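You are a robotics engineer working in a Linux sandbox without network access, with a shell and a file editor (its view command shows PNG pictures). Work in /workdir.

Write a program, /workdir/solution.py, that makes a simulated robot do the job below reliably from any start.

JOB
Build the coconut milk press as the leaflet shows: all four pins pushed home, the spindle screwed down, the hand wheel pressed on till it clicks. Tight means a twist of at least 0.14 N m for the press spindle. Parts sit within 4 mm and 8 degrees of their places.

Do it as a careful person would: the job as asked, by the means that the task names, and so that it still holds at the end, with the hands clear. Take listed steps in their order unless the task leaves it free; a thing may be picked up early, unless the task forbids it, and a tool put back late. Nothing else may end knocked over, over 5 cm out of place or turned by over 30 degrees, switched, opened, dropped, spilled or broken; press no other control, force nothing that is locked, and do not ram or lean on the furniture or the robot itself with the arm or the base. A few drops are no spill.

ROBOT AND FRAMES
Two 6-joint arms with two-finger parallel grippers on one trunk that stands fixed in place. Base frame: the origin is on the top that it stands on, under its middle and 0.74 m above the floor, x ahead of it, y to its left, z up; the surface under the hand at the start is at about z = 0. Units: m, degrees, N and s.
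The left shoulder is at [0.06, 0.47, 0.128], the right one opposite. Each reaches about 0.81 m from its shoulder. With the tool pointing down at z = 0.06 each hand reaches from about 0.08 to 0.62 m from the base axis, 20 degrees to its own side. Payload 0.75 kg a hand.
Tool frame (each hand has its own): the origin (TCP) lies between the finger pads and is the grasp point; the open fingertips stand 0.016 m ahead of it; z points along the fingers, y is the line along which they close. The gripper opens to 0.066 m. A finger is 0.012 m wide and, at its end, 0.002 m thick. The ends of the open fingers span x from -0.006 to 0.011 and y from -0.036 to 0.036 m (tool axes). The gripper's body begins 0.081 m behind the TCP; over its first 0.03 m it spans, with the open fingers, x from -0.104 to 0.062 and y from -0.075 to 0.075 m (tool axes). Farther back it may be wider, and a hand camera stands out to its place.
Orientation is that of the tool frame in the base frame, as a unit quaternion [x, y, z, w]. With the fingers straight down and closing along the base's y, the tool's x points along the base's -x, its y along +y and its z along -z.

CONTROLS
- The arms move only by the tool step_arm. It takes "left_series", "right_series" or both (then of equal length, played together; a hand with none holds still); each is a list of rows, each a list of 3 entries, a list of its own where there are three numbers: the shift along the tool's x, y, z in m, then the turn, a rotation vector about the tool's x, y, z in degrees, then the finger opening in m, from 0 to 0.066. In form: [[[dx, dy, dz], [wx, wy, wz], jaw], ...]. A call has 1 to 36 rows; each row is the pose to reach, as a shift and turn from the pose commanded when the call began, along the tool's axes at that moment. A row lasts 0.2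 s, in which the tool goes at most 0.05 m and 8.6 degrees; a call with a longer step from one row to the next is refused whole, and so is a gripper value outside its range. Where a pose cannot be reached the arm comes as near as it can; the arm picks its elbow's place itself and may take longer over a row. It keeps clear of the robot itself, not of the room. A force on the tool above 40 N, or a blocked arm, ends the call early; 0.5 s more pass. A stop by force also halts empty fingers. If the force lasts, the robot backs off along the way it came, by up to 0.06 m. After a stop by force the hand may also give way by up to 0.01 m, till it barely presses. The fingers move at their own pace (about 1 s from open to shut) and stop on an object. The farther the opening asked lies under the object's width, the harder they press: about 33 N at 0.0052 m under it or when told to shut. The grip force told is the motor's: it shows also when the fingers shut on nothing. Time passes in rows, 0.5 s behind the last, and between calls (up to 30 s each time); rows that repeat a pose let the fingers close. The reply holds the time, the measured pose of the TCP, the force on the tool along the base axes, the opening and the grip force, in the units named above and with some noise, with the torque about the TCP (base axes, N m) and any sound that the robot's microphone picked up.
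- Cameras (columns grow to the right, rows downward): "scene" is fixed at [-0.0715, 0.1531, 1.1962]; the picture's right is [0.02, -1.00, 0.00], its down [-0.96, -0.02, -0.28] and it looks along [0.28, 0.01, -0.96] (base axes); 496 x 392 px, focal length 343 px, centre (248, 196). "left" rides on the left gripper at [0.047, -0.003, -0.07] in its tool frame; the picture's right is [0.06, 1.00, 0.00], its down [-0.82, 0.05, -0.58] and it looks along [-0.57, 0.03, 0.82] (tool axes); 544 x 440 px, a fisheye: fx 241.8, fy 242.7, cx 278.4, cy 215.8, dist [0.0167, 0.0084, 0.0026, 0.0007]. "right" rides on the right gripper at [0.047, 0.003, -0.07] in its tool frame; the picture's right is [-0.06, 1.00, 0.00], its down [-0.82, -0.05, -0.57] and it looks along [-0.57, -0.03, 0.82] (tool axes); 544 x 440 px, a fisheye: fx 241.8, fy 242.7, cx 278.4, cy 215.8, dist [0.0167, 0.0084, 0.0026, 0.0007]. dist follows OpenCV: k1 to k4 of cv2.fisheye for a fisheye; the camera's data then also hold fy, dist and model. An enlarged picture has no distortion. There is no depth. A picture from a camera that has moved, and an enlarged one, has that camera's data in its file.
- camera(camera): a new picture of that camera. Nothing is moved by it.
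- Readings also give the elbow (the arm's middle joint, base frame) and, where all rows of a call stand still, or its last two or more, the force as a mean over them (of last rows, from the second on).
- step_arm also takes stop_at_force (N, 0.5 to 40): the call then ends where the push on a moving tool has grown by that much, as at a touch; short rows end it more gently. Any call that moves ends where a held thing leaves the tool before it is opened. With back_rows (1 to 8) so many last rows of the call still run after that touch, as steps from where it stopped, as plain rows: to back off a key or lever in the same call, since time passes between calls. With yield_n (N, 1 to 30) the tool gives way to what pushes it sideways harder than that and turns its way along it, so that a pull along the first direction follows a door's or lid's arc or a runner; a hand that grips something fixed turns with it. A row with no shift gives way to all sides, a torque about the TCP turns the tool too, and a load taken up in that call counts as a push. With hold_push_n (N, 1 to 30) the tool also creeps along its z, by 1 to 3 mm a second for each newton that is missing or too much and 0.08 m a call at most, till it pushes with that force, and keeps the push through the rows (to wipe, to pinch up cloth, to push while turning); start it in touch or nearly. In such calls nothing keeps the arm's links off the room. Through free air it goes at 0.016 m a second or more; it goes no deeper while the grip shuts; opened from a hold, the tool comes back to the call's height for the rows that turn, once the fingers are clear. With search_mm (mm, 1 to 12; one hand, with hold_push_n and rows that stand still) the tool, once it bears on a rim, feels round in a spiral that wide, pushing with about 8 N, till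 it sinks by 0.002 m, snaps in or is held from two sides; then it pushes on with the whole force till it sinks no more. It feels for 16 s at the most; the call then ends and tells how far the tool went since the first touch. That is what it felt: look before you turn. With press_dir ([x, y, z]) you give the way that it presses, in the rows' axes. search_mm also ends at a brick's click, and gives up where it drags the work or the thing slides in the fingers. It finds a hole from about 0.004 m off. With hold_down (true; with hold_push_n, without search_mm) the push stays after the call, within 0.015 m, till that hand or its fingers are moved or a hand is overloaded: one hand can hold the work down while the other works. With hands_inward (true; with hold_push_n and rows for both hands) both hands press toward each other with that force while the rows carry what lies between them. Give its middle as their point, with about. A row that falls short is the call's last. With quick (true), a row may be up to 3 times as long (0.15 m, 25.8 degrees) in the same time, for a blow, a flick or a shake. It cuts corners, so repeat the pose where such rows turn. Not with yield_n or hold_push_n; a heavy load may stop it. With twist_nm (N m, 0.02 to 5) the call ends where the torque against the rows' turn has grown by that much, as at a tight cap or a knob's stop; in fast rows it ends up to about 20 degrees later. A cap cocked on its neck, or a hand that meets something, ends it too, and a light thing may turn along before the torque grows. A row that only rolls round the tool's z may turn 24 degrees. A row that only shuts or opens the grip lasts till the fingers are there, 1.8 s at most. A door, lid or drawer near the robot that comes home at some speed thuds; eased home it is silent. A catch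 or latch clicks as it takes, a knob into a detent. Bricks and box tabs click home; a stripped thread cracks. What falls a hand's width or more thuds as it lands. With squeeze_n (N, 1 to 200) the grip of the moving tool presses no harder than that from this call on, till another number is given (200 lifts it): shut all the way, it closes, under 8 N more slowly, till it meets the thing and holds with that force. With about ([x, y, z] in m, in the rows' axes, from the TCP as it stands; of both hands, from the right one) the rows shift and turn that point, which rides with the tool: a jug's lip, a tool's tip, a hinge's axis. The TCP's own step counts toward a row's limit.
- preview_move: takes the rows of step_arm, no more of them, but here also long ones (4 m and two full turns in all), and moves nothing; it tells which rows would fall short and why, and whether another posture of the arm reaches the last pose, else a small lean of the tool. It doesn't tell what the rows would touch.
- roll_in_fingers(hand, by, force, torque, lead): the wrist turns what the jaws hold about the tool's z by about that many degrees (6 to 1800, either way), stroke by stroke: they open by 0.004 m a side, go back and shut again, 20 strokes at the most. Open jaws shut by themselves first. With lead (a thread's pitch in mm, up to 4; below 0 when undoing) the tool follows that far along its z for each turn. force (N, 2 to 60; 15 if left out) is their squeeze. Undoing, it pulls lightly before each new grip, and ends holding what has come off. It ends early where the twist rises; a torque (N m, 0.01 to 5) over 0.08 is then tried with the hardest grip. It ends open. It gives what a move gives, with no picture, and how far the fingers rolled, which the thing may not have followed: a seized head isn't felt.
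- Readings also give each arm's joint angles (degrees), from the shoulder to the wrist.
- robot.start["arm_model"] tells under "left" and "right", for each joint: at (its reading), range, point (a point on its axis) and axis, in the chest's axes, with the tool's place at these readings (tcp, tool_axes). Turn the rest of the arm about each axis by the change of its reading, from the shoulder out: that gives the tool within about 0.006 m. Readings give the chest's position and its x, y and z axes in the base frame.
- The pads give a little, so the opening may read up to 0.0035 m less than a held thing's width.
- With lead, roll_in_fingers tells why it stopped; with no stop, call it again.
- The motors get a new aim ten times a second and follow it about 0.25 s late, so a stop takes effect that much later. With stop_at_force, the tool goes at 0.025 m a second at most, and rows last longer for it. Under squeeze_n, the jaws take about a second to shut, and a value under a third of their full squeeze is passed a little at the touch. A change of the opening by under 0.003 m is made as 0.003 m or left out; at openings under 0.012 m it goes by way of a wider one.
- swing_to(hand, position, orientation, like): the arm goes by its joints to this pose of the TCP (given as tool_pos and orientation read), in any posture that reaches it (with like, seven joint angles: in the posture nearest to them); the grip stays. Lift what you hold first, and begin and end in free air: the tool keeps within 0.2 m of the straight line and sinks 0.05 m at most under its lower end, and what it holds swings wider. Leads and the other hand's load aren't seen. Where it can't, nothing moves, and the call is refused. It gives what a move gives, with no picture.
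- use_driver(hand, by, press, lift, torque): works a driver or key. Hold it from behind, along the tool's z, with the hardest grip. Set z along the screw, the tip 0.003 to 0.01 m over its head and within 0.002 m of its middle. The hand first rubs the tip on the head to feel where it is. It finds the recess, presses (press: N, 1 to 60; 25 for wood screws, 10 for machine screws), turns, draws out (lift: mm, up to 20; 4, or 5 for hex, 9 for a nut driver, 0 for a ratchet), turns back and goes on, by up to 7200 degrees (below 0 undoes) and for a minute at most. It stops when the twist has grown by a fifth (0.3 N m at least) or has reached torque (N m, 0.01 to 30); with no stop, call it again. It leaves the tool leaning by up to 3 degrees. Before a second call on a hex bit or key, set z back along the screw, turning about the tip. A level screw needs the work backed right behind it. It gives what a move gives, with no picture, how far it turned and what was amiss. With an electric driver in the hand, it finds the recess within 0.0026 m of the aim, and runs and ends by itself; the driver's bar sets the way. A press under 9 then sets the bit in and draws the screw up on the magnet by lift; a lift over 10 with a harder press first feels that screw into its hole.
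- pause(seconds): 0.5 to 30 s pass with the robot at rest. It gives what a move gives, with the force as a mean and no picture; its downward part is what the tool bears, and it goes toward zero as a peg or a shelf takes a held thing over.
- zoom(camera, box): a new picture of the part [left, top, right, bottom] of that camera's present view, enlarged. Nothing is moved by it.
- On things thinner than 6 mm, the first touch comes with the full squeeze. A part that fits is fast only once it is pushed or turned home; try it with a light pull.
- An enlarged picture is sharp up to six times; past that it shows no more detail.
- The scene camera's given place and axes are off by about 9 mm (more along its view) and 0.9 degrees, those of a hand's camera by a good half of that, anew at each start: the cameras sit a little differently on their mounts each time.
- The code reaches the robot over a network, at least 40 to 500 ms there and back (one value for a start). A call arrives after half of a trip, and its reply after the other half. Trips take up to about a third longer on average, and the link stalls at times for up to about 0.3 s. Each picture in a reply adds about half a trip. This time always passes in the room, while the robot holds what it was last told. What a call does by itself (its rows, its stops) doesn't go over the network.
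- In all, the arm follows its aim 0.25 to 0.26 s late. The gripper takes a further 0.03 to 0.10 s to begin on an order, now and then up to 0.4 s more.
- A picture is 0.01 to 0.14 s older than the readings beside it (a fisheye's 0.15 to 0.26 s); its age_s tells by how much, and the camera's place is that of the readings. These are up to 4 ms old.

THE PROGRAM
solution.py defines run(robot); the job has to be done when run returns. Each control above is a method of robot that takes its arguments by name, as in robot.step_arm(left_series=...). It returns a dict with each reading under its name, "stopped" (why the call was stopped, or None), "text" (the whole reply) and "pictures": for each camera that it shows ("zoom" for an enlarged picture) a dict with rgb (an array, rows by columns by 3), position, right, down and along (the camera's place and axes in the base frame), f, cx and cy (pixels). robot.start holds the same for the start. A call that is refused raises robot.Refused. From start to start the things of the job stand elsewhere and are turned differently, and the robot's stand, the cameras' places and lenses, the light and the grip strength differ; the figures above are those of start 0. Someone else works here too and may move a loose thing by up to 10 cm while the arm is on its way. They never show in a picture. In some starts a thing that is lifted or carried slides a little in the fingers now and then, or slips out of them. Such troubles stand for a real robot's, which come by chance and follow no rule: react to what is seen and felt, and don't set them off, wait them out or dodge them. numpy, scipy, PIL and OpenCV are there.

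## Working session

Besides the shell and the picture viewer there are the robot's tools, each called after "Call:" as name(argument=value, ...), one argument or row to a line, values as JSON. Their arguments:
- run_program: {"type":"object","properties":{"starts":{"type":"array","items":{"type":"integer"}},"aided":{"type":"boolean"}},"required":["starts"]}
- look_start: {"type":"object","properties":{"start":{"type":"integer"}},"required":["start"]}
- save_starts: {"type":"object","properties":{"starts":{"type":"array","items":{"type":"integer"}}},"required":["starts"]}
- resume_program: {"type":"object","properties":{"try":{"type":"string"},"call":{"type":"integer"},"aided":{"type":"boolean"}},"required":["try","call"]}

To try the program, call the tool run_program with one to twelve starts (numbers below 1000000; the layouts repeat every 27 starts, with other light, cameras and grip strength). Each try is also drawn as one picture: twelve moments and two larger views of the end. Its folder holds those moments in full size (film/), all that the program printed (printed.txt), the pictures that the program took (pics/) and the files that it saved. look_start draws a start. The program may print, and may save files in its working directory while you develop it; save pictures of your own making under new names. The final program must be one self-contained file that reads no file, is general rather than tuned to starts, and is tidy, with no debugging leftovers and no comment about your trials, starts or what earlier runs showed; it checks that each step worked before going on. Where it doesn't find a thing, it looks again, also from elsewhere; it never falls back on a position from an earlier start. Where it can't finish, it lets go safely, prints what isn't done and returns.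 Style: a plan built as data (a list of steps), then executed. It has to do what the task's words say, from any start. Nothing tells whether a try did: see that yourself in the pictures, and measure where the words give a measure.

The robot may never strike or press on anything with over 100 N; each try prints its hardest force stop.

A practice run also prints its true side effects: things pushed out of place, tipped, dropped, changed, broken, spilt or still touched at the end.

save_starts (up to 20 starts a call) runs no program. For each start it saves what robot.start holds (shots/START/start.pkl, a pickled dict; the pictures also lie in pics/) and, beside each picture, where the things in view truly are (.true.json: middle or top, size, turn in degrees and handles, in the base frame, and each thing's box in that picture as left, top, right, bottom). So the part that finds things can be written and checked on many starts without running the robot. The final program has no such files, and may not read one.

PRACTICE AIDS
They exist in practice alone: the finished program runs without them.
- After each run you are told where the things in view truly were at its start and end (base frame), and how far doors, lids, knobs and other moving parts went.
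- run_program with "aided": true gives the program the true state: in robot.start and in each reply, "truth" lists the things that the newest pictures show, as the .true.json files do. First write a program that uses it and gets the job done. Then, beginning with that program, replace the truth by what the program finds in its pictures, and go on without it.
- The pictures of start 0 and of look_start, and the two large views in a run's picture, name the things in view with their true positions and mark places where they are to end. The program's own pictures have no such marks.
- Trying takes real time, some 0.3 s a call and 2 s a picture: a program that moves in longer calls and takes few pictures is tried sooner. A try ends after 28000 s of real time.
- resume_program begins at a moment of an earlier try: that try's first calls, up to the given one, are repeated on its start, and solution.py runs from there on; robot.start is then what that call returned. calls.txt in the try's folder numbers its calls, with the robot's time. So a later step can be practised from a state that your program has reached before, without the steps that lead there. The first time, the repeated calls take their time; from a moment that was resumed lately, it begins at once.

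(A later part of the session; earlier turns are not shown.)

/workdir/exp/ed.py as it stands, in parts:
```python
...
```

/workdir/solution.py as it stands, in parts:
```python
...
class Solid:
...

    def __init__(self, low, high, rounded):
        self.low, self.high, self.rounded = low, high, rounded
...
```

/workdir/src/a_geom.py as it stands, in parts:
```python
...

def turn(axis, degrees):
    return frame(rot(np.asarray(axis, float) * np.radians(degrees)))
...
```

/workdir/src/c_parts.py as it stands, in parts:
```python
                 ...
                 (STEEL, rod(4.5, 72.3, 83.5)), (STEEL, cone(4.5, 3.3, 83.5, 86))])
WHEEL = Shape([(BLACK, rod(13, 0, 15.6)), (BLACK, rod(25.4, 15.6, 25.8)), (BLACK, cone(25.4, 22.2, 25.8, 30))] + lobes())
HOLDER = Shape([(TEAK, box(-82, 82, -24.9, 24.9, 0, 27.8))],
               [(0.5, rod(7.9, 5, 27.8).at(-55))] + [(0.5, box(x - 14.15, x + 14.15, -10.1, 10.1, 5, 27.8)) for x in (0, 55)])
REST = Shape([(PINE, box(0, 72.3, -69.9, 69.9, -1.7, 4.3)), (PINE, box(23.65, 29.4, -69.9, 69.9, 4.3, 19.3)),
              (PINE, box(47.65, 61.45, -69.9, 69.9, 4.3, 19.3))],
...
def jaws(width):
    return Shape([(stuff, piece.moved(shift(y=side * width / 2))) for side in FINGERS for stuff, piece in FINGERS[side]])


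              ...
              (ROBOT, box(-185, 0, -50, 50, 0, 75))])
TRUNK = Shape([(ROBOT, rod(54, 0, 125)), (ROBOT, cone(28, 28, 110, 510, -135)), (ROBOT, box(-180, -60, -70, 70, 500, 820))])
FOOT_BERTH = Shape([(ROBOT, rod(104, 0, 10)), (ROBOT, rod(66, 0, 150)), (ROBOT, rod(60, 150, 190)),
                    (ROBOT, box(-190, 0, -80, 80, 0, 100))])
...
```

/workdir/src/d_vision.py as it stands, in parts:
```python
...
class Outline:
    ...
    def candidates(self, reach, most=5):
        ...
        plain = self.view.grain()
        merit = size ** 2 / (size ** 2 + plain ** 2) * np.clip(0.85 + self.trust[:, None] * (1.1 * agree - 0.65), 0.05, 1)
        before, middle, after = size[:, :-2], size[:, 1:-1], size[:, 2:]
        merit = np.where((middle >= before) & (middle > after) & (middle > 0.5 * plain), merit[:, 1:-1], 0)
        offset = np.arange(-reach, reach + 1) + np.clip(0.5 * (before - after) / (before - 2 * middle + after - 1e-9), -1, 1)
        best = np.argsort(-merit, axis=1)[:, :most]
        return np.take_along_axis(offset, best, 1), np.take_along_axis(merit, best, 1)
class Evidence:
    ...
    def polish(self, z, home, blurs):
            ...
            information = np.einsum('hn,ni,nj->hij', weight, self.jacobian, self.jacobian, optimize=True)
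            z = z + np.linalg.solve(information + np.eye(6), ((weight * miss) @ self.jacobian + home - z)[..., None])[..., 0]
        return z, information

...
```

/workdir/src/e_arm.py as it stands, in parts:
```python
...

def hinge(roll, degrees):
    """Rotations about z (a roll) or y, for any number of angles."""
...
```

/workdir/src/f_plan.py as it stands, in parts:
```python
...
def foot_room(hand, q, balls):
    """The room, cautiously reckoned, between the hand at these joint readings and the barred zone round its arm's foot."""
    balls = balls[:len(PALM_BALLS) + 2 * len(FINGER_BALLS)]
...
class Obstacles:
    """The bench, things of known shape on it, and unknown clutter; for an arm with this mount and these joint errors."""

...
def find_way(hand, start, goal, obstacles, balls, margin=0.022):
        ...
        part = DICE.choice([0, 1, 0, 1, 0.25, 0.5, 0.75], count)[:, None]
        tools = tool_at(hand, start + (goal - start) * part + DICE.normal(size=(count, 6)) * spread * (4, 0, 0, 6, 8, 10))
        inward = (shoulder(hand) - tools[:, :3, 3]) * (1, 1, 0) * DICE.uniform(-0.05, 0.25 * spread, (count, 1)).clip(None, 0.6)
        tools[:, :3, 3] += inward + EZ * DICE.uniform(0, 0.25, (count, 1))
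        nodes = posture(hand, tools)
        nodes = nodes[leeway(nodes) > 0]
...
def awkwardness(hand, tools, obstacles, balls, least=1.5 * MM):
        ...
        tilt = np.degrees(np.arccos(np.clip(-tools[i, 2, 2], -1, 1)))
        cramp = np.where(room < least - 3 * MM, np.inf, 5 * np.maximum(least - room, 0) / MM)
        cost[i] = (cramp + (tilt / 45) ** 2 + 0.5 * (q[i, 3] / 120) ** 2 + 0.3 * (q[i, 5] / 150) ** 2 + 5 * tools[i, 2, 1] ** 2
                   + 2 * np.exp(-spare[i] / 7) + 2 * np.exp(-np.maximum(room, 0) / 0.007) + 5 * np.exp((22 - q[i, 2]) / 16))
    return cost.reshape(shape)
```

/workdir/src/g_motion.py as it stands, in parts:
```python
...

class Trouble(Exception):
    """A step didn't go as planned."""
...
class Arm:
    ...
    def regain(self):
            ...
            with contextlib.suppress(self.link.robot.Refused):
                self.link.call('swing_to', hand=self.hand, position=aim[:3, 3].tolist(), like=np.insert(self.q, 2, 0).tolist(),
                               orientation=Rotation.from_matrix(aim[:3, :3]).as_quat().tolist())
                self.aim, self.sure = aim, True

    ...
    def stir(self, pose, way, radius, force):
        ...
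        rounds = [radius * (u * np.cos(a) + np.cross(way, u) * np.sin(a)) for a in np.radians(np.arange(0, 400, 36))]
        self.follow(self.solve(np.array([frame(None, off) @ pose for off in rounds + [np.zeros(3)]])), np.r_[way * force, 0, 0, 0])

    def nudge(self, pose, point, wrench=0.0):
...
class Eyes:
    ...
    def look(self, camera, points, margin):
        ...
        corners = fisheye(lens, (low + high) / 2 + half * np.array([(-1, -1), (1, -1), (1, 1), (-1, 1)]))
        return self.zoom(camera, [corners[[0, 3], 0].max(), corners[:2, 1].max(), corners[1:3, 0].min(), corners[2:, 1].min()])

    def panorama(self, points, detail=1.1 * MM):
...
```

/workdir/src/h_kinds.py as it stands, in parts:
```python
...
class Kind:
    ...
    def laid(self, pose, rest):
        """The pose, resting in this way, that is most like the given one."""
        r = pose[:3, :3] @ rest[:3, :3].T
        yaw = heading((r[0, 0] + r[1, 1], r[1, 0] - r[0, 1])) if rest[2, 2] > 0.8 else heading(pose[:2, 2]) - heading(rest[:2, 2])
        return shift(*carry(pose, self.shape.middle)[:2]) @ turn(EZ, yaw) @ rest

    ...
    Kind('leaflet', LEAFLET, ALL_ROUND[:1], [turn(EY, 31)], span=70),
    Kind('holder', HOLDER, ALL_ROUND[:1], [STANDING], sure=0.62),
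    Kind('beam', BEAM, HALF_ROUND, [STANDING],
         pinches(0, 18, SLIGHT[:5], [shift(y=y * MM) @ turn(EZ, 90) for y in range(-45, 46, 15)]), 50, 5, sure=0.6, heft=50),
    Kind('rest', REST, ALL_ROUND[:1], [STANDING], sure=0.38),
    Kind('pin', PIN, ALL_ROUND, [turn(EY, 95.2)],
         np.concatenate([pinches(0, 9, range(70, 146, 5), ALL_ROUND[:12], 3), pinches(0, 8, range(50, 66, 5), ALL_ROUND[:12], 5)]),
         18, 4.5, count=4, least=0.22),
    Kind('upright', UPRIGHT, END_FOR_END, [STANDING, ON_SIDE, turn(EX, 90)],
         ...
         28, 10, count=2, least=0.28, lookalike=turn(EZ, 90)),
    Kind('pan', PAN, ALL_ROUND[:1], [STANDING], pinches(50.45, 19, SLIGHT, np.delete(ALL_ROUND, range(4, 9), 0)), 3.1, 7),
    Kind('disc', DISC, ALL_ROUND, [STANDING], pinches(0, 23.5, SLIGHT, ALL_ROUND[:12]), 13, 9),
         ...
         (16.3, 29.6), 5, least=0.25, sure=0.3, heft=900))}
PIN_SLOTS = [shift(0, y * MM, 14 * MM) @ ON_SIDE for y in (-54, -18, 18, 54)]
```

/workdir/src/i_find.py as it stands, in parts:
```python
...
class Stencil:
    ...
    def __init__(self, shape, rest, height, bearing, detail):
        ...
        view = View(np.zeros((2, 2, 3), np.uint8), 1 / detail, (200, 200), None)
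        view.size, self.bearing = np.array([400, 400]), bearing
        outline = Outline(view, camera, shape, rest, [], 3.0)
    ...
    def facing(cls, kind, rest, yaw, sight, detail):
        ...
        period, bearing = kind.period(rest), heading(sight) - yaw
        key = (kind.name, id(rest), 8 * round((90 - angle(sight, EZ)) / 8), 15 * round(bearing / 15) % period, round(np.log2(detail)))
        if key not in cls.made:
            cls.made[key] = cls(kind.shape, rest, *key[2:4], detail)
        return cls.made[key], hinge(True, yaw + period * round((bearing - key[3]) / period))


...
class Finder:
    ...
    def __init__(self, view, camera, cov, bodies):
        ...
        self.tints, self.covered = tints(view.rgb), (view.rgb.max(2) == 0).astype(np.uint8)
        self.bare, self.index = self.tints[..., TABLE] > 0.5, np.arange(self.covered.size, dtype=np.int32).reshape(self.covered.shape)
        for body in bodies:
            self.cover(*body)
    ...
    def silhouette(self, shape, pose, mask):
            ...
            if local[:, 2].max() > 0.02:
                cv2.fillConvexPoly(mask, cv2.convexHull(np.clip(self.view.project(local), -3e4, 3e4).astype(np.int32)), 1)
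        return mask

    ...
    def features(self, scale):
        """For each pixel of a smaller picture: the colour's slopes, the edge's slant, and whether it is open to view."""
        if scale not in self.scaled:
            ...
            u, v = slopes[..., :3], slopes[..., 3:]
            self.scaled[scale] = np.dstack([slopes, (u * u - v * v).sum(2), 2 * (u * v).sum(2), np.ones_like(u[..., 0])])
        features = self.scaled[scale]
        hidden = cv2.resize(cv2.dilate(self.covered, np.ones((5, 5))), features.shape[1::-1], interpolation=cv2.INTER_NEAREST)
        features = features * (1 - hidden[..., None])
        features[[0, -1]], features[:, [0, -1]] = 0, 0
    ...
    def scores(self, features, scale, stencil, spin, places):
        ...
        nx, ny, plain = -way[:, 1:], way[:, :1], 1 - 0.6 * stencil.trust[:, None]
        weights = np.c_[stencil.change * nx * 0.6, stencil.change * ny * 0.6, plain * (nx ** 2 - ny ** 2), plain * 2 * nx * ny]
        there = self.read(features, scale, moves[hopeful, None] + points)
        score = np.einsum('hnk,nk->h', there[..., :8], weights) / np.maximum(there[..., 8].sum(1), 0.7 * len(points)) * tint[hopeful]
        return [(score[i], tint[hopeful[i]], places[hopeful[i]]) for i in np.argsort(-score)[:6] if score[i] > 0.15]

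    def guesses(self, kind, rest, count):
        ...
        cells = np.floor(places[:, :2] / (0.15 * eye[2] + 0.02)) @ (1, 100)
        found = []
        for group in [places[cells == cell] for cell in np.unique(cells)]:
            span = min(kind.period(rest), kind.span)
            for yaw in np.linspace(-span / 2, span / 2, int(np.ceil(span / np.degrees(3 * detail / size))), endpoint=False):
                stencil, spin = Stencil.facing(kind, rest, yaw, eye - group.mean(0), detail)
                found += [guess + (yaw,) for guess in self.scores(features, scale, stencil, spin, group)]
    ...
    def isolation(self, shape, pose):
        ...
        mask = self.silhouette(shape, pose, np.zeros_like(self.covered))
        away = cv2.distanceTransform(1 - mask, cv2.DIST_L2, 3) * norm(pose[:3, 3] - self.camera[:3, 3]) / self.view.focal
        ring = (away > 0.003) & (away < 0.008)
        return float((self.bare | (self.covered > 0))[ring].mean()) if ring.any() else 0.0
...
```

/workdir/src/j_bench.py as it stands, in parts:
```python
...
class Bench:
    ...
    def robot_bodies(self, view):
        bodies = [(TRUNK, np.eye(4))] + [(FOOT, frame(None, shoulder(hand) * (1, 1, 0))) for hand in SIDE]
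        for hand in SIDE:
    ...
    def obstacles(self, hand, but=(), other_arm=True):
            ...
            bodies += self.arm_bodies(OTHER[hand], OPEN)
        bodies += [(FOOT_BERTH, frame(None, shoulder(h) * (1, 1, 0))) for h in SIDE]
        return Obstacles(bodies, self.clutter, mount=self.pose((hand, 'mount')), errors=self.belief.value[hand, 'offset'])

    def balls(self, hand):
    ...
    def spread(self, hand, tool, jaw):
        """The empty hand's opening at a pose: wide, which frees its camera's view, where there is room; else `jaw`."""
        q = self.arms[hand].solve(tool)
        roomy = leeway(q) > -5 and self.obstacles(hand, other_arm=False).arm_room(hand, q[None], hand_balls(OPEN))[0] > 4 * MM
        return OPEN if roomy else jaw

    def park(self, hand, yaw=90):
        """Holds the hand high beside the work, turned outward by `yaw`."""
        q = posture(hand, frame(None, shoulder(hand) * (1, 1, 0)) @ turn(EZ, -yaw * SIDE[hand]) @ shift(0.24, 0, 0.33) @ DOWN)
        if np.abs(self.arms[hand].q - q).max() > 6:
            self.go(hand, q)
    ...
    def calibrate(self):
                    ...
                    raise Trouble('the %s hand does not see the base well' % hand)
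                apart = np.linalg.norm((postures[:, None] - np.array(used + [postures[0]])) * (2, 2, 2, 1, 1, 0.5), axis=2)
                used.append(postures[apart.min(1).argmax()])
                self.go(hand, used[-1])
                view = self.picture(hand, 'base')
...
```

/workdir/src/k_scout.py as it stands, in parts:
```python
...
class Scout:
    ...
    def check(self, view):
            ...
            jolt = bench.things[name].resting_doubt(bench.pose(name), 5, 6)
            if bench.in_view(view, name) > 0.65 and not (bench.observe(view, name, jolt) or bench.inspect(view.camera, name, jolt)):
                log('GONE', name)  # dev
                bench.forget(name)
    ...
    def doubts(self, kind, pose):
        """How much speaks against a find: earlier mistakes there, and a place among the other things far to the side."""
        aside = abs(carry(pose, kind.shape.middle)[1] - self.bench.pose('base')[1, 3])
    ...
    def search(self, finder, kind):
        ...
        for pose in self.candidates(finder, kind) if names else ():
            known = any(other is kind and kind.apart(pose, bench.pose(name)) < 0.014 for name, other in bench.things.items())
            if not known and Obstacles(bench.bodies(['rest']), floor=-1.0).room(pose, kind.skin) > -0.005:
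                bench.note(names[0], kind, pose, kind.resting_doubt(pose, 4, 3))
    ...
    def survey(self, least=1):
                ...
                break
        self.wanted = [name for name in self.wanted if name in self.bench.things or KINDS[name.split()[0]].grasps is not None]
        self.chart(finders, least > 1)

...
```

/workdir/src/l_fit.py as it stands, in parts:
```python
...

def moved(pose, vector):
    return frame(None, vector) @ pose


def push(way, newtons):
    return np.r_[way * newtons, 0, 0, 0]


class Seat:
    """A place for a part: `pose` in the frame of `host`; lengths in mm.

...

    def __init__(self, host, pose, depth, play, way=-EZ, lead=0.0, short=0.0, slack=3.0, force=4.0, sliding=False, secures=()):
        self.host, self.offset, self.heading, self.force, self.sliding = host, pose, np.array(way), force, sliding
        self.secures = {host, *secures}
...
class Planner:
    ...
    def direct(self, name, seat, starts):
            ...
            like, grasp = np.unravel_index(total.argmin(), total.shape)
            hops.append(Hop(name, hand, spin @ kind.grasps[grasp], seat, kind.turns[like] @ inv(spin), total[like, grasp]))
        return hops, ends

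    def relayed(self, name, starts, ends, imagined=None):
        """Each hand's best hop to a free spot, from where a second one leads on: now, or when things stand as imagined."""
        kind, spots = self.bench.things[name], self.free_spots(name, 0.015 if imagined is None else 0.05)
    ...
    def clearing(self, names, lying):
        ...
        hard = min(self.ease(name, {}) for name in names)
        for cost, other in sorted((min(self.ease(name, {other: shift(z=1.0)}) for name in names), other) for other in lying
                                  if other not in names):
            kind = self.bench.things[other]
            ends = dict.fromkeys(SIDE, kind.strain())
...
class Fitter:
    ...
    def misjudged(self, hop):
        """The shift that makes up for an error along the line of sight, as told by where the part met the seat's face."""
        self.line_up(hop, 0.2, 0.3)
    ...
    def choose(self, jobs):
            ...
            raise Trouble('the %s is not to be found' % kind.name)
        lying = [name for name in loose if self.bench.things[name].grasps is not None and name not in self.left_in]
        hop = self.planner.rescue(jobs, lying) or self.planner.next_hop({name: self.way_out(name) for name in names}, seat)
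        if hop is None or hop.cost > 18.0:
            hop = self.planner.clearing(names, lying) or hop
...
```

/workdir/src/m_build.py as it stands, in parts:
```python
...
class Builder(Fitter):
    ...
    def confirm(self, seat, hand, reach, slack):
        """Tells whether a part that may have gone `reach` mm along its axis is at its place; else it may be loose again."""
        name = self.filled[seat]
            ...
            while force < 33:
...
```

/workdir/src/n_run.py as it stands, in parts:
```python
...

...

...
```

```bash
cd /workdir && python3 - <<'E'
exec(open('/workdir/exp/ed.py').read())
f='src/c_parts.py'
sub(f,"(BLACK, cone(25.4, 22.2, 25.8, 30))] + lobes())","(BLACK, cone(25.4, 22.2, 25.8, 30))]\n              + lobes())")
sub(f,"[(0.5, rod(7.9, 5, 27.8).at(-55))] + [(0.5, box","[(0.5, rod(7.9, 5, 27.8).at(-55))]\n               + [(0.5, box")
sub(f,"    return Shape([(stuff, piece.moved(shift(y=side * width / 2))) for side in FINGERS for stuff, piece in FINGERS[side]])",
      "    return Shape([(stuff, piece.moved(shift(y=side * width / 2)))\n                  for side, pieces in FINGERS.items() for stuff, piece in pieces])")
sub(f,"(ROBOT, cone(28, 28, 110, 510, -135)), (ROBOT","(ROBOT, cone(28, 28, 110, 510, -135)),\n               (ROBOT")
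f='src/d_vision.py'
sub(f,"""        merit = size ** 2 / (size ** 2 + plain ** 2) * np.clip(0.85 + self.trust[:, None] * (1.1 * agree - 0.65), 0.05, 1)
""","""        suits = np.clip(0.85 + self.trust[:, None] * (1.1 * agree - 0.65), 0.05, 1)
        merit = size ** 2 / (size ** 2 + plain ** 2) * suits
""")
sub(f,"""        offset = np.arange(-reach, reach + 1) + np.clip(0.5 * (before - after) / (before - 2 * middle + after - 1e-9), -1, 1)
""","""        peak = np.clip(0.5 * (before - after) / (before - 2 * middle + after - 1e-9), -1, 1)
        offset = np.arange(-reach, reach + 1) + peak
""")
sub(f,"""            z = z + np.linalg.solve(information + np.eye(6), ((weight * miss) @ self.jacobian + home - z)[..., None])[..., 0]
""","""            pull = (weight * miss) @ self.jacobian + home - z
            z = z + np.linalg.solve(information + np.eye(6), pull[..., None])[..., 0]
""")
f='src/f_plan.py'
sub(f,"The room, cautiously reckoned, between the hand at these joint readings and the barred zone round its arm's foot.","A cautious measure of the room between the hand, at these joint readings, and the zone round its arm's foot.")
sub(f,"The bench, things of known shape on it, and unknown clutter; for an arm with this mount and these joint errors.","The bench, the known things on it and the unknown clutter, for an arm with this mount and these errors.")
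sub(f,"""        tools = tool_at(hand, start + (goal - start) * part + DICE.normal(size=(count, 6)) * spread * (4, 0, 0, 6, 8, 10))
        inward = (shoulder(hand) - tools[:, :3, 3]) * (1, 1, 0) * DICE.uniform(-0.05, 0.25 * spread, (count, 1)).clip(None, 0.6)
        tools[:, :3, 3] += inward + EZ * DICE.uniform(0, 0.25, (count, 1))
""","""        scatter = DICE.normal(size=(count, 6)) * spread * (4, 0, 0, 6, 8, 10)
        tools = tool_at(hand, start + (goal - start) * part + scatter)
        inward, upward = DICE.uniform(-0.05, 0.25 * spread, (count, 1)), DICE.uniform(0, 0.25, (count, 1))
        tools[:, :3, 3] += (shoulder(hand) - tools[:, :3, 3]) * (1, 1, 0) * np.minimum(inward, 0.6) + EZ * upward
""")
between(f,"        cramp = np.where(","    return cost.reshape","""        cramped = np.where(room < least - 3 * MM, np.inf, 5 * np.maximum(least - room, 0) / MM)
        close = 2 * np.exp(-np.maximum(room, 0) / 0.007)
        leaning = (tilt / 45) ** 2 + 5 * tools[i, 2, 1] ** 2
        twisted = 0.5 * (q[i, 3] / 120) ** 2 + 0.3 * (q[i, 5] / 150) ** 2
        stretched = 2 * np.exp(-spare[i] / 7) + 5 * np.exp((22 - q[i, 2]) / 16)
        cost[i] = cramped + close + leaning + twisted + stretched
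""")
f='src/g_motion.py'
sub(f,"""position=aim[:3, 3].tolist(), like=np.insert(self.q, 2, 0).tolist(),
                               orientation=Rotation.from_matrix(aim[:3, :3]).as_quat().tolist())""",
"""position=aim[:3, 3].tolist(),
                               orientation=Rotation.from_matrix(aim[:3, :3]).as_quat().tolist(),
                               like=np.insert(self.q, 2, 0).tolist())""")
sub(f,"""        self.follow(self.solve(np.array([frame(None, off) @ pose for off in rounds + [np.zeros(3)]])), np.r_[way * force, 0, 0, 0])
""","""        self.follow(self.solve(np.array([moved(pose, off) for off in rounds] + [pose])), push(way, force))
""")
sub(f,"""        return self.zoom(camera, [corners[[0, 3], 0].max(), corners[:2, 1].max(), corners[1:3, 0].min(), corners[2:, 1].min()])
""","""        u, v = corners.T
        return self.zoom(camera, [u[[0, 3]].max(), v[:2].max(), u[1:3].min(), v[2:].min()])
""")
sub('src/l_fit.py','''def moved(pose, vector):
    return frame(None, vector) @ pose


def push(way, newtons):
    return np.r_[way * newtons, 0, 0, 0]


''','')
sub('src/a_geom.py','def turn(axis','''def moved(pose, vector):
    return frame(None, vector) @ pose


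def turn(axis''')
sub(f,'class Trouble(','''def push(way, newtons):
    """The wrench of a plain push."""
    return np.r_[way * newtons, 0, 0, 0]


class Trouble(''')
f='src/h_kinds.py'
sub(f,"""        r = pose[:3, :3] @ rest[:3, :3].T
        yaw = heading((r[0, 0] + r[1, 1], r[1, 0] - r[0, 1])) if rest[2, 2] > 0.8 else heading(pose[:2, 2]) - heading(rest[:2, 2])
""","""        if rest[2, 2] > 0.8:
            r = pose[:3, :3] @ rest[:3, :3].T
            yaw = heading((r[0, 0] + r[1, 1], r[1, 0] - r[0, 1]))
        else:
            yaw = heading(pose[:2, 2]) - heading(rest[:2, 2])
""")
sub(f,"for y in range(-45, 46, 15)]), 50, 5,","for y in range(-45, 46, 15)]),\n         50, 5,")
sub(f,"ALL_ROUND[:12], 3), pinches(0, 8","ALL_ROUND[:12], 3),\n                         pinches(0, 8")
sub(f,"[STANDING], pinches(50.45","[STANDING],\n         pinches(50.45")
f='src/i_find.py'
sub(f,"""        key = (kind.name, id(rest), 8 * round((90 - angle(sight, EZ)) / 8), 15 * round(bearing / 15) % period, round(np.log2(detail)))
        if key not in cls.made:
            cls.made[key] = cls(kind.shape, rest, *key[2:4], detail)
        return cls.made[key], hinge(True, yaw + period * round((bearing - key[3]) / period))
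""","""        height, side = 8 * round((90 - angle(sight, EZ)) / 8), 15 * round(bearing / 15) % period
        key = kind.name, id(rest), height, side, round(np.log2(detail))
        if key not in cls.made:
            cls.made[key] = cls(kind.shape, rest, height, side, detail)
        return cls.made[key], hinge(True, yaw + period * round((bearing - side) / period))
""")
sub(f,"view.size, self.bearing = np.array([400, 400]), bearing","view.size = np.array([400, 400])")
sub(f,"""        self.bare, self.index = self.tints[..., TABLE] > 0.5, np.arange(self.covered.size, dtype=np.int32).reshape(self.covered.shape)
""","""        self.bare = self.tints[..., TABLE] > 0.5
        self.index = np.arange(self.covered.size, dtype=np.int32).reshape(self.covered.shape)
""")
sub(f,"""                cv2.fillConvexPoly(mask, cv2.convexHull(np.clip(self.view.project(local), -3e4, 3e4).astype(np.int32)), 1)
""","""                pixels = np.clip(self.view.project(local), -3e4, 3e4).astype(np.int32)
                cv2.fillConvexPoly(mask, cv2.convexHull(pixels), 1)
""")
sub(f,"the edge's slant, and whether it is open to view.","the edge's slant, and whether it is in view.")
sub(f,"""            self.scaled[scale] = np.dstack([slopes, (u * u - v * v).sum(2), 2 * (u * v).sum(2), np.ones_like(u[..., 0])])
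""","""            slant = np.dstack([(u * u - v * v).sum(2), 2 * (u * v).sum(2)])
            self.scaled[scale] = np.dstack([slopes, slant, np.ones_like(u[..., 0])])
""")
sub(f,"""        hidden = cv2.resize(cv2.dilate(self.covered, np.ones((5, 5))), features.shape[1::-1], interpolation=cv2.INTER_NEAREST)
""","""        hidden = cv2.dilate(self.covered, np.ones((5, 5)))
        hidden = cv2.resize(hidden, features.shape[1::-1], interpolation=cv2.INTER_NEAREST)
""")
sub(f,"stencil.change * ny * 0.6, plain * (nx","stencil.change * ny * 0.6,\n                        plain * (nx")
sub(f,"""        score = np.einsum('hnk,nk->h', there[..., :8], weights) / np.maximum(there[..., 8].sum(1), 0.7 * len(points)) * tint[hopeful]
""","""        in_view = np.maximum(there[..., 8].sum(1), 0.7 * len(points))
        score = np.einsum('hnk,nk->h', there[..., :8], weights) / in_view * tint[hopeful]
""")
sub(f,"""        found = []
        for group in [places[cells == cell] for cell in np.unique(cells)]:
            span = min(kind.period(rest), kind.span)
            for yaw in np.linspace(-span / 2, span / 2, int(np.ceil(span / np.degrees(3 * detail / size))), endpoint=False):
""","""        span, found = min(kind.period(rest), kind.span), []
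        yaws = np.linspace(-span / 2, span / 2, int(np.ceil(span / np.degrees(3 * detail / size))), endpoint=False)
        for group in [places[cells == cell] for cell in np.unique(cells)]:
            for yaw in yaws:
""")
sub(f,"""        away = cv2.distanceTransform(1 - mask, cv2.DIST_L2, 3) * norm(pose[:3, 3] - self.camera[:3, 3]) / self.view.focal
""","""        pixel = norm(pose[:3, 3] - self.camera[:3, 3]) / self.view.focal
        away = cv2.distanceTransform(1 - mask, cv2.DIST_L2, 3) * pixel
""")
f='src/j_bench.py'
sub(f,"""        return Obstacles(bodies, self.clutter, mount=self.pose((hand, 'mount')), errors=self.belief.value[hand, 'offset'])
""","""        mount, errors = self.pose((hand, 'mount')), self.belief.value[hand, 'offset']
        return Obstacles(bodies, self.clutter, mount=mount, errors=errors)
""")
sub(f,"""        q = self.arms[hand].solve(tool)
        roomy = leeway(q) > -5 and self.obstacles(hand, other_arm=False).arm_room(hand, q[None], hand_balls(OPEN))[0] > 4 * MM
""","""        q, obstacles = self.arms[hand].solve(tool), self.obstacles(hand, other_arm=False)
        roomy = leeway(q) > -5 and obstacles.arm_room(hand, q[None], hand_balls(OPEN))[0] > 4 * MM
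""")
sub(f,"""        q = posture(hand, frame(None, shoulder(hand) * (1, 1, 0)) @ turn(EZ, -yaw * SIDE[hand]) @ shift(0.24, 0, 0.33) @ DOWN)
""","""        q = posture(hand, foot(hand) @ turn(EZ, -yaw * SIDE[hand]) @ shift(0.24, 0, 0.33) @ DOWN)
""")
sub(f,"[(FOOT, frame(None, shoulder(hand) * (1, 1, 0))) for hand in SIDE]","[(FOOT, foot(hand)) for hand in SIDE]")
sub(f,"[(FOOT_BERTH, frame(None, shoulder(h) * (1, 1, 0))) for h in SIDE]","[(FOOT_BERTH, foot(either)) for either in SIDE]")
sub('src/e_arm.py','def hinge(','''def foot(hand):
    return shift(*shoulder(hand)[:2])


def hinge(''')
sub(f,"""                apart = np.linalg.norm((postures[:, None] - np.array(used + [postures[0]])) * (2, 2, 2, 1, 1, 0.5), axis=2)
                used.append(postures[apart.min(1).argmax()])
""","""                changes = (postures[:, None] - np.array(used + [postures[0]])) * (2, 2, 2, 1, 1, 0.5)
                used.append(postures[np.linalg.norm(changes, axis=2).min(1).argmax()])
""")
f='src/k_scout.py'
sub(f,"""            if bench.in_view(view, name) > 0.65 and not (bench.observe(view, name, jolt) or bench.inspect(view.camera, name, jolt)):
""","""            due = bench.in_view(view, name) > 0.65
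            if due and not (bench.observe(view, name, jolt) or bench.inspect(view.camera, name, jolt)):
""")
sub(f,"How much speaks against a find: earlier mistakes there, and a place among the other things far to the side.","What speaks against a find: mistakes made there before, and a place far to the side of the base.")
sub(f,"""            known = any(other is kind and kind.apart(pose, bench.pose(name)) < 0.014 for name, other in bench.things.items())
""","""            known = any(kind.apart(pose, bench.pose(name)) < 0.014 for name in kind.names if name in bench.things)
""")
sub(f,"""        self.wanted = [name for name in self.wanted if name in self.bench.things or KINDS[name.split()[0]].grasps is not None]
""","""        self.wanted = [name for name in self.wanted if name in self.bench.things or name in PARTS]
""")
sub('src/h_kinds.py',"PIN_SLOTS =","PARTS = [name for kind in KINDS.values() if kind.grasps is not None for name in kind.names]\nPIN_SLOTS =")
f='src/l_fit.py'
sub(f,"slack=3.0, force=4.0, sliding=False, secures=()):","slack=3.0, force=4.0,\n                 sliding=False, secures=()):")
sub(f,"""            hops.append(Hop(name, hand, spin @ kind.grasps[grasp], seat, kind.turns[like] @ inv(spin), total[like, grasp]))
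""","""            hops.append(Hop(name, hand, spin @ kind.grasps[grasp], seat, kind.turns[like] @ inv(spin), total.min()))
""")
sub(f,"Each hand's best hop to a free spot, from where a second one leads on: now, or when things stand as imagined.","Each hand's best hop to a free spot from which another leads on: now, or when things stand as imagined.")
sub(f,"""        for cost, other in sorted((min(self.ease(name, {other: shift(z=1.0)}) for name in names), other) for other in lying
                                  if other not in names):
""","""        eased = [(min(self.ease(name, {other: shift(z=1.0)}) for name in names), other)
                 for other in lying if other not in names]
        for cost, other in sorted(eased):
""")
sub(f,"The shift that makes up for an error along the line of sight, as told by where the part met the seat's face.","The shift that makes up for an error along the line of sight, told by where the part met the seat.")
sub(f,"""        lying = [name for name in loose if self.bench.things[name].grasps is not None and name not in self.left_in]
        hop = self.planner.rescue(jobs, lying) or self.planner.next_hop({name: self.way_out(name) for name in names}, seat)
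""","""        lying = [name for name in loose if name in PARTS and name not in self.left_in]
        outs = {name: self.way_out(name) for name in names}
        hop = self.planner.rescue(jobs, lying) or self.planner.next_hop(outs, seat)
""")
f='src/m_build.py'
sub(f,"Tells whether a part that may have gone `reach` mm along its axis is at its place; else it may be loose again.","Tells whether a part that may have gone `reach` mm is at its place; if far from it, it is loose again.")
sub(f,"""                arm.line(moved(turned, end - way * (left - step)), 0.004, np.r_[way, np.cross(turned[:3, :3] @ tip, way)] * force)
""","""                arm.line(moved(turned, end - way * (left - step)), 0.004, wrench * force)
""")
sub(f,"""        force, left = 0.0, (end - carry(arm.pose, tip)) @ way
""","""        wrench = np.r_[way, np.cross(turned[:3, :3] @ tip, way)]
        force, left = 0.0, (end - carry(arm.pose, tip)) @ way
""")
sub(f,"""        self.belief.put(name, moved(kind.nearest(seat.home(bench), bench.pose(name)), -way * max(left, 0)), own_doubt(kind, 3, 2))
""","""        pushed = moved(kind.nearest(seat.home(bench), bench.pose(name)), -way * max(left, 0))
        self.belief.put(name, pushed, own_doubt(kind, 3, 2))
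""")
sub(f,"""        hand = self.press(seat, np.array([0, 0, 30 * MM]), lambda force, left: 'snap' in link.sounds or 'click' in link.sounds)
""","""        hand = self.press(seat, 30 * MM * EZ, lambda force, left: 'snap' in link.sounds or 'click' in link.sounds)
""")
sub(f,"""        heights = []
""","""        heights, strokes = [], 3 * 360 // (5 * len(turns))
""")
sub(f,"""            if len(heights) > 3 * 360 / (5 * len(turns)) and heights[-int(3 * 360 / (5 * len(turns))) - 1] - heights[-1] < SCREW_PITCH / 2:
""","""            if len(heights) > strokes and heights[-strokes - 1] - heights[-1] < SCREW_PITCH / 2:
""")
f='src/n_run.py'
sub(f,"'beam', Seat('base', at(0, 0, 158.1)","'beam',\n         Seat('base', at(0, 0, 158.1)")
E
cat src/*.py | grep -v "# dev" | awk 'length>120'; grep -h "stroke\|SOUND" runs/039_start*/log.txt | grep -v "stroke None" | cut -c1-100 | head -70
```

```text
830 stroke 69.41071381500781 [0.05, -0.08, -0.11] [-0.3, 0.2, -0.5]
837 stroke 9.019161686058414 [-0.07, -0.2, -0.17] [-5.8, 5.3, -0.3]
885 SOUND ['heard: snap']
869 stroke 87.47924613055717 [0.02, 0.16, -0.01] [3.5, -4.5, 1.3]
877 stroke 19.647044241652754 [-0.21, -0.08, -0.13] [-4.9, 9.1, -2.3]
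929 SOUND ['heard: snap']
818 stroke 95.84544729317317 [0.12, 0.31, -0.2] [7.6, -5.0, 8.4]
827 stroke 4.1915577533542905 [-0.15, -0.17, -0.19] [-8.1, 12.7, -3.9]
875 SOUND ['heard: snap']
418 SOUND ['heard: thud']
913 stroke 73.58045858170772 [0.05, -0.24, -0.13] [-3.2, 2.8, -0.2]
920 stroke 3.488741292858042 [-0.17, -0.23, -0.23] [-7.9, 9.2, -2.7]
972 SOUND ['heard: snap']
828 stroke 86.11940502017809 [0.33, 0.24, -0.02] [4.0, -5.7, 4.8]
836 stroke 3.7109946694298426 [-0.31, -0.1, -0.41] [-6.5, 14.5, -3.3]
897 SOUND ['heard: snap']
757 stroke 102.54950052130899 [0.07, 0.4, -0.26] [6.7, -4.8, 9.6]
766 stroke 8.441975002778404 [-0.15, -0.17, -0.11] [-7.2, 11.7, -4.4]
813 SOUND ['heard: snap']
851 stroke 82.92871566819935 [0.2, 0.07, -0.11] [4.0, -2.8, 2.1]
860 stroke 4.911319497966763 [-0.42, -0.13, -0.34] [-7.5, 11.3, -3.7]
911 SOUND ['heard: snap']
789 stroke 75.63621585144796 [-0.26, -0.1, 0.04] [0.3, 1.1, -0.1]
797 stroke 16.63780837814101 [-0.24, -0.05, -0.1] [-2.2, 4.9, 0.1]
848 SOUND ['heard: snap']
827 stroke 77.9217062091387 [0.12, 0.2, -0.19] [2.9, -2.3, 2.7]
835 stroke 17.908173276555367 [-0.07, -0.14, -0.12] [-7.5, 11.3, -3.7]
887 SOUND ['heard: snap']
786 stroke 88.32042824514667 [-0.07, 0.0, -0.06] [-3.7, 3.2, -0.3]
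795 stroke 3.046679187383749 [-0.37, -0.18, -0.24] [-6.8, 15.1, -3.8]
846 SOUND ['heard: snap']
```

```bash
cd /workdir && python3 - <<'E'
exec(open('/workdir/exp/ed.py').read())
s=open('src/a_geom.py').read()
open('src/a_geom.py','w').write('''"""Builds the coconut milk press.

PLAN, near the end, lists the leaflet's steps, and run() works through them. The parts are modelled as simple solids,
whose edges are matched to enlarged pictures. One Kalman filter holds the parts' poses together with the errors of the
arms and cameras, which are first learnt from looks at the press's base. For each step a planner chooses the hand and
the grasp; the part is watched in the fingers, felt into its seat, pressed or screwed home, and checked in a picture.
After trouble the hands put down what they hold, the bench is searched anew, and the step is taken up again.

Lengths are in metres and angles in degrees unless said otherwise. A pose is a 4 x 4 matrix.
"""

'''+s)
f='src/n_run.py'
sub(f,"        except (Trouble, builder.bench.link.robot.Refused) as trouble:\n","        except Exception as trouble:\n")
sub(f,'''"""Does something, clearing up and beginning anew after each trouble; tells whether it worked."""''','''"""Does something, clearing up and beginning anew after trouble of any sort; tells whether it worked."""''')
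sub(f,"""            log('TROUBLE', trouble)  # dev
""","""            log('TROUBLE', trouble, '' if isinstance(trouble, Trouble) else __import__('traceback').format_exc())  # dev
""")
sub(f,"""        builder.done.add(step.seat)
""","""        print('Done: %s.' % step.words)
        builder.done.add(step.seat)
""")
E
cat > final.sh <<'E'
#!/bin/bash
# tidy build
cd /workdir; python3 - <<'P'
import glob,re
out=[]
for l in ''.join(open(f).read() for f in sorted(glob.glob('src/[a-y]_*.py'))).split('\n'):
    m=re.search(r'# dev(: (.*))?$',l)
    if not m: out.append(l)
    elif m[2]: out.append(re.match(' *',l)[0]+m[2])
open('solution.py','w').write('\n'.join(out))
P
python3 -m py_compile solution.py
E
chmod +x final.sh; ./final.sh; wc solution.py
cat > exp/lint.py <<'E'
import ast,builtins,collections,symtable,sys
src=open('/workdir/solution.py').read(); T=ast.parse(src)
top=symtable.symtable(src,'s','exec'); G={s.get_name() for s in top.get_symbols() if s.is_assigned() or s.is_imported() or s.is_namespace()}
def walk(t):
    yield t
    for c in t.get_children(): yield from walk(c)
used=set()
for t in walk(top):
    for s in t.get_symbols():
        if s.is_referenced() and (s.is_global() or t is top):
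            used.add(s.get_name())
            if s.get_name() not in G and not hasattr(builtins,s.get_name()): print('UNDEFINED',s.get_name(),t.get_name(),t.get_lineno())
print('unused globals',G-used)
for f in ast.walk(T):
    if isinstance(f,ast.FunctionDef):
        loads={n.id for n in ast.walk(f) if isinstance(n,ast.Name) and isinstance(n.ctx,ast.Load)}|{n.target.id for n in ast.walk(f) if isinstance(n,ast.AugAssign) and isinstance(n.target,ast.Name)}
        st={n.id for n in ast.walk(f) if isinstance(n,ast.Name) and isinstance(n.ctx,ast.Store)}|{a.arg for a in f.args.args}
        if st-loads-{'_'}: print('unused',f.name,f.lineno,st-loads-{'_'})
        sh=(st&G)
        if sh: print('shadows',f.name,f.lineno,sh)
al={n.attr for n in ast.walk(T) if isinstance(n,ast.Attribute) and isinstance(n.ctx,ast.Load)}
print('attrs never read',{n.attr for n in ast.walk(T) if isinstance(n,ast.Attribute) and isinstance(n.ctx,ast.Store)}-al)
print('methods never used',{f.name for c in ast.walk(T) if isinstance(c,ast.ClassDef) for f in c.body if isinstance(f,ast.FunctionDef)}-al-{'__init__'})
print('twice',[k for k,v in collections.Counter(n.name for n in T.body if hasattr(n,'name')).items() if v>1])
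# defaults never overridden
for f in ast.walk(T):
    if isinstance(f,ast.FunctionDef) and f.args.defaults and f.name!='__init__':
        names=[a.arg for a in f.args.args]; own=names[0] in('self','cls'); names=names[own:]
        calls=[c for c in ast.walk(T) if isinstance(c,ast.Call) and getattr(c.func,'attr',getattr(c.func,'id',''))==f.name]
        for n in names[len(names)-len(f.args.defaults):]:
            if not any(len(c.args)>names.index(n) or any(k.arg==n for k in c.keywords) or any(isinstance(a,ast.Starred) for a in c.args) for c in calls): print('default only',f.name,n)
print('long',[i+1 for i,l in enumerate(src.split('\n')) if len(l)>120])
E
python3 exp/lint.py; tail -60 solution.py
```

```text
  2723  15949 134939 solution.py
unused globals {'run', 'finger', 'wrap'}
shadows shift 45 {'x', 'y', 'z'}
shadows cross_bore 221 {'y', 'z'}
shadows joint_holes 346 {'y'}
shadows tenon 355 {'shoulder'}
shadows finger 399 {'z', 'side'}
shadows jaws 409 {'side'}
shadows match 587 {'z'}
shadows posture 670 {'side'}
shadows hand_balls 857 {'side'}
unused joint_length 921 {'hand'}
shadows pinches 1257 {'y', 'z'}
shadows lying 1264 {'x', 'y'}
shadows bench_grid 1383 {'x', 'y'}
shadows standoffs 1987 {'kind'}
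shadows own_doubt 2144 {'kind'}
shadows at 2643 {'x', 'y', 'z'}
shadows pin_seat 2647 {'y', 'z'}
shadows __init__ 150 {'run'}
shadows at 164 {'x', 'y', 'z'}
shadows slopes 464 {'side'}
shadows nearest 541 {'z'}
shadows quality 547 {'z'}
shadows guesses 550 {'z'}
shadows polish 570 {'z'}
shadows put 744 {'name'}
shadows pose 784 {'name'}
shadows jacobian 791 {'name'}
shadows between 803 {'name'}
shadows spread 807 {'name'}
shadows hang 811 {'name'}
shadows relabel 819 {'name'}
shadows loosen 826 {'name'}
shadows take 829 {'name'}
shadows distance 897 {'x', 'y', 'z'}
shadows call 1026 {'name'}
shadows order 1050 {'push'}
shadows learn 1141 {'moved', 'side'}
shadows doubt_camera 1190 {'name'}
shadows zoom 1198 {'height', 'box'}
shadows __init__ 1279 {'name'}
shadows laid 1311 {'yaw'}
shadows __init__ 1415 {'height', 'side'}
shadows facing 1430 {'yaw', 'height', 'kind', 'side'}
shadows guesses 1514 {'yaw', 'kind'}
shadows find 1547 {'kind'}
shadows pose 1599 {'name'}
shadows note 1611 {'name', 'kind'}
shadows forget 1615 {'name'}
shadows held 1618 {'name'}
shadows corners 1621 {'name'}
shadows bodies 1624 {'name', 'kind'}
shadows balls 1645 {'name'}
shadows observe 1653 {'name'}
shadows picture 1676 {'name'}
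shadows inspect 1680 {'name'}
shadows pursue 1684 {'name'}
shadows shown 1699 {'name'}
shadows in_view 1704 {'name'}
shadows park 1730 {'yaw'}
shadows visit 1736 {'name'}
shadows viewpoints 1753 {'yaw'}
shadows calibrate 1767 {'name', 'y', 'z'}
shadows __init__ 1813 {'name', 'kind'}
shadows missing 1819 {'name'}
shadows loose 1822 {'name'}
shadows overview 1831 {'yaw'}
shadows check 1854 {'name'}
shadows candidates 1863 {'kind'}
shadows doubts 1872 {'kind'}
shadows distrust 1877 {'name'}
shadows search 1881 {'name', 'kind'}
shadows survey 1895 {'name', 'kind'}
shadows review 1909 {'name'}
shadows chart 1918 {'name'}
unused walled 1930 {'self'}
shadows begin 1935 {'yaw'}
shadows __init__ 1979 {'name'}
shadows grasp_costs 2009 {'name', 'kind'}
shadows starts 2023 {'name', 'kind'}
shadows ease 2029 {'name'}
shadows free_spots 2034 {'x', 'kind', 'y', 'name', 'yaw'}
shadows direct 2049 {'name', 'kind'}
shadows relayed 2063 {'name', 'kind'}
shadows next_hop 2084 {'name'}
shadows rescue 2094 {'name', 'kind', 'lying'}
shadows clearing 2113 {'name', 'kind', 'lying'}
shadows way_down 2126 {'name', 'kind'}
shadows way_out 2160 {'name'}
shadows sight 2167 {'name', 'kind'}
shadows pick 2189 {'name', 'kind'}
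shadows grips 2217 {'name', 'kind'}
shadows slide 2221 {'name'}
shadows look_in_hand 2227 {'name'}
shadows seated_tool 2251 {'kind'}
shadows off_centre 2309 {'name'}
shadows let_go 2323 {'name', 'kind'}
shadows offset 2365 {'name', 'kind'}
shadows within 2372 {'name'}
shadows sits 2378 {'name'}
shadows choose 2395 {'name', 'kind', 'lying'}
shadows accept 2425 {'name', 'kind'}
shadows recover 2438 {'name'}
shadows confirm 2474 {'name'}
shadows look_over 2483 {'name'}
shadows pusher 2493 {'name'}
shadows press 2513 {'name', 'kind'}
shadows spanner 2567 {'name'}
shadows stroke 2588 {'name'}
shadows screw_down 2609 {'name', 'kind'}
attrs never read {'material'}
methods never used set()
twice []
default only wrap period
default only doubt axes
default only skin spacing
default only holds border
default only nudge wrench
default only viewpoints count
long []
    Step('push the lower left pin home', 'pin', pin_seat('base', POST_Y, 31.2), Builder.push_home),
    Step('push the upper right pin home', 'pin', pin_seat('beam', -POST_Y, 15), Builder.push_home),
    Step('push the upper left pin home', 'pin', pin_seat('beam', POST_Y, 15), Builder.push_home),
    Step('screw the spindle down tight', 'spindle',
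         Seat('beam', at(0, 0, -22.6), depth=40, play=1.5, short=14.5, slack=2, secures=['spindle', 'plunger', 'pan']),
         Builder.screw_down),
    Step('press the hand wheel on till it clicks', 'wheel',
         Seat('beam', at(0, 0, 49.7), depth=5, play=1.2, short=8.7, slack=2.5), Builder.click_on),
]


def persist(builder, action, tries):
    """Does something, clearing up and beginning anew after trouble of any sort; tells whether it worked."""
    for attempt in range(tries):
        try:
            if attempt:
                builder.recover()
            action()
            return True
        except Exception as trouble:
            print('Trouble: %s.' % trouble)
    return False


def undone(builder):
    return [step for step in PLAN if step.seat not in builder.done]


def advance(builder):
    """Does the first step that isn't done, with an eye on those that follow."""
    if builder.shaken:
        builder.look_over()
    steps = undone(builder)
    for step in steps[:1]:
        if step.seat not in builder.filled:
            builder.fit([(KINDS[later.part], later.seat) for later in steps])
        if step.finish:
            step.finish(builder, step.seat)
        print('Done: %s.' % step.words)
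        builder.done.add(step.seat)
        builder.venture, builder.shaken = None, step is PLAN[-1]


def withdraw(builder):
    builder.recover()
    for hand in SIDE:
        builder.bench.park(hand)


def run(robot):
    builder = Builder(robot)
    if persist(builder, builder.scout.begin, 3):
        for _ in range(2 * len(PLAN)):
            if not (undone(builder) or builder.shaken) or not persist(builder, lambda: advance(builder), 7):
                break
    persist(builder, lambda: withdraw(builder), 4)
    for step in undone(builder):
        print('Not done: %s.' % step.words)
    if not undone(builder):
        print('The press is built.')
```

```bash
cd /workdir && ls && python3 exp/lint.py | grep -v shadows; cat final.sh; wc -l src/*.py solution.py
```

```text
__pycache__
data
exp
final.sh
lg.sh
mk.sh
mont.py
odd.sh
pics
runs
shots
solution.py
src
start0
unused globals {'wrap', 'run', 'finger'}
unused joint_length 921 {'hand'}
unused walled 1930 {'self'}
attrs never read {'material'}
methods never used set()
twice []
default only wrap period
default only doubt axes
default only skin spacing
default only holds border
default only nudge wrench
default only viewpoints count
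long []
#!/bin/bash
# tidy build
cd /workdir; python3 - <<'P'
import glob,re
out=[]
for l in ''.join(open(f).read() for f in sorted(glob.glob('src/[a-y]_*.py'))).split('\n'):
    m=re.search(r'# dev(: (.*))?$',l)
    if not m: out.append(l)
    elif m[2]: out.append(re.match(' *',l)[0]+m[2])
open('solution.py','w').write('\n'.join(out))
P
python3 -m py_compile solution.py
   129 src/a_geom.py
   206 src/b_shapes.py
    89 src/c_parts.py
   201 src/d_vision.py
   215 src/e_arm.py
   146 src/f_plan.py
   260 src/g_motion.py
   130 src/h_kinds.py
   203 src/i_find.py
   225 src/j_bench.py
   150 src/k_scout.py
   523 src/l_fit.py
   184 src/m_build.py
    90 src/n_run.py
  2723 solution.py
  5474 total
```

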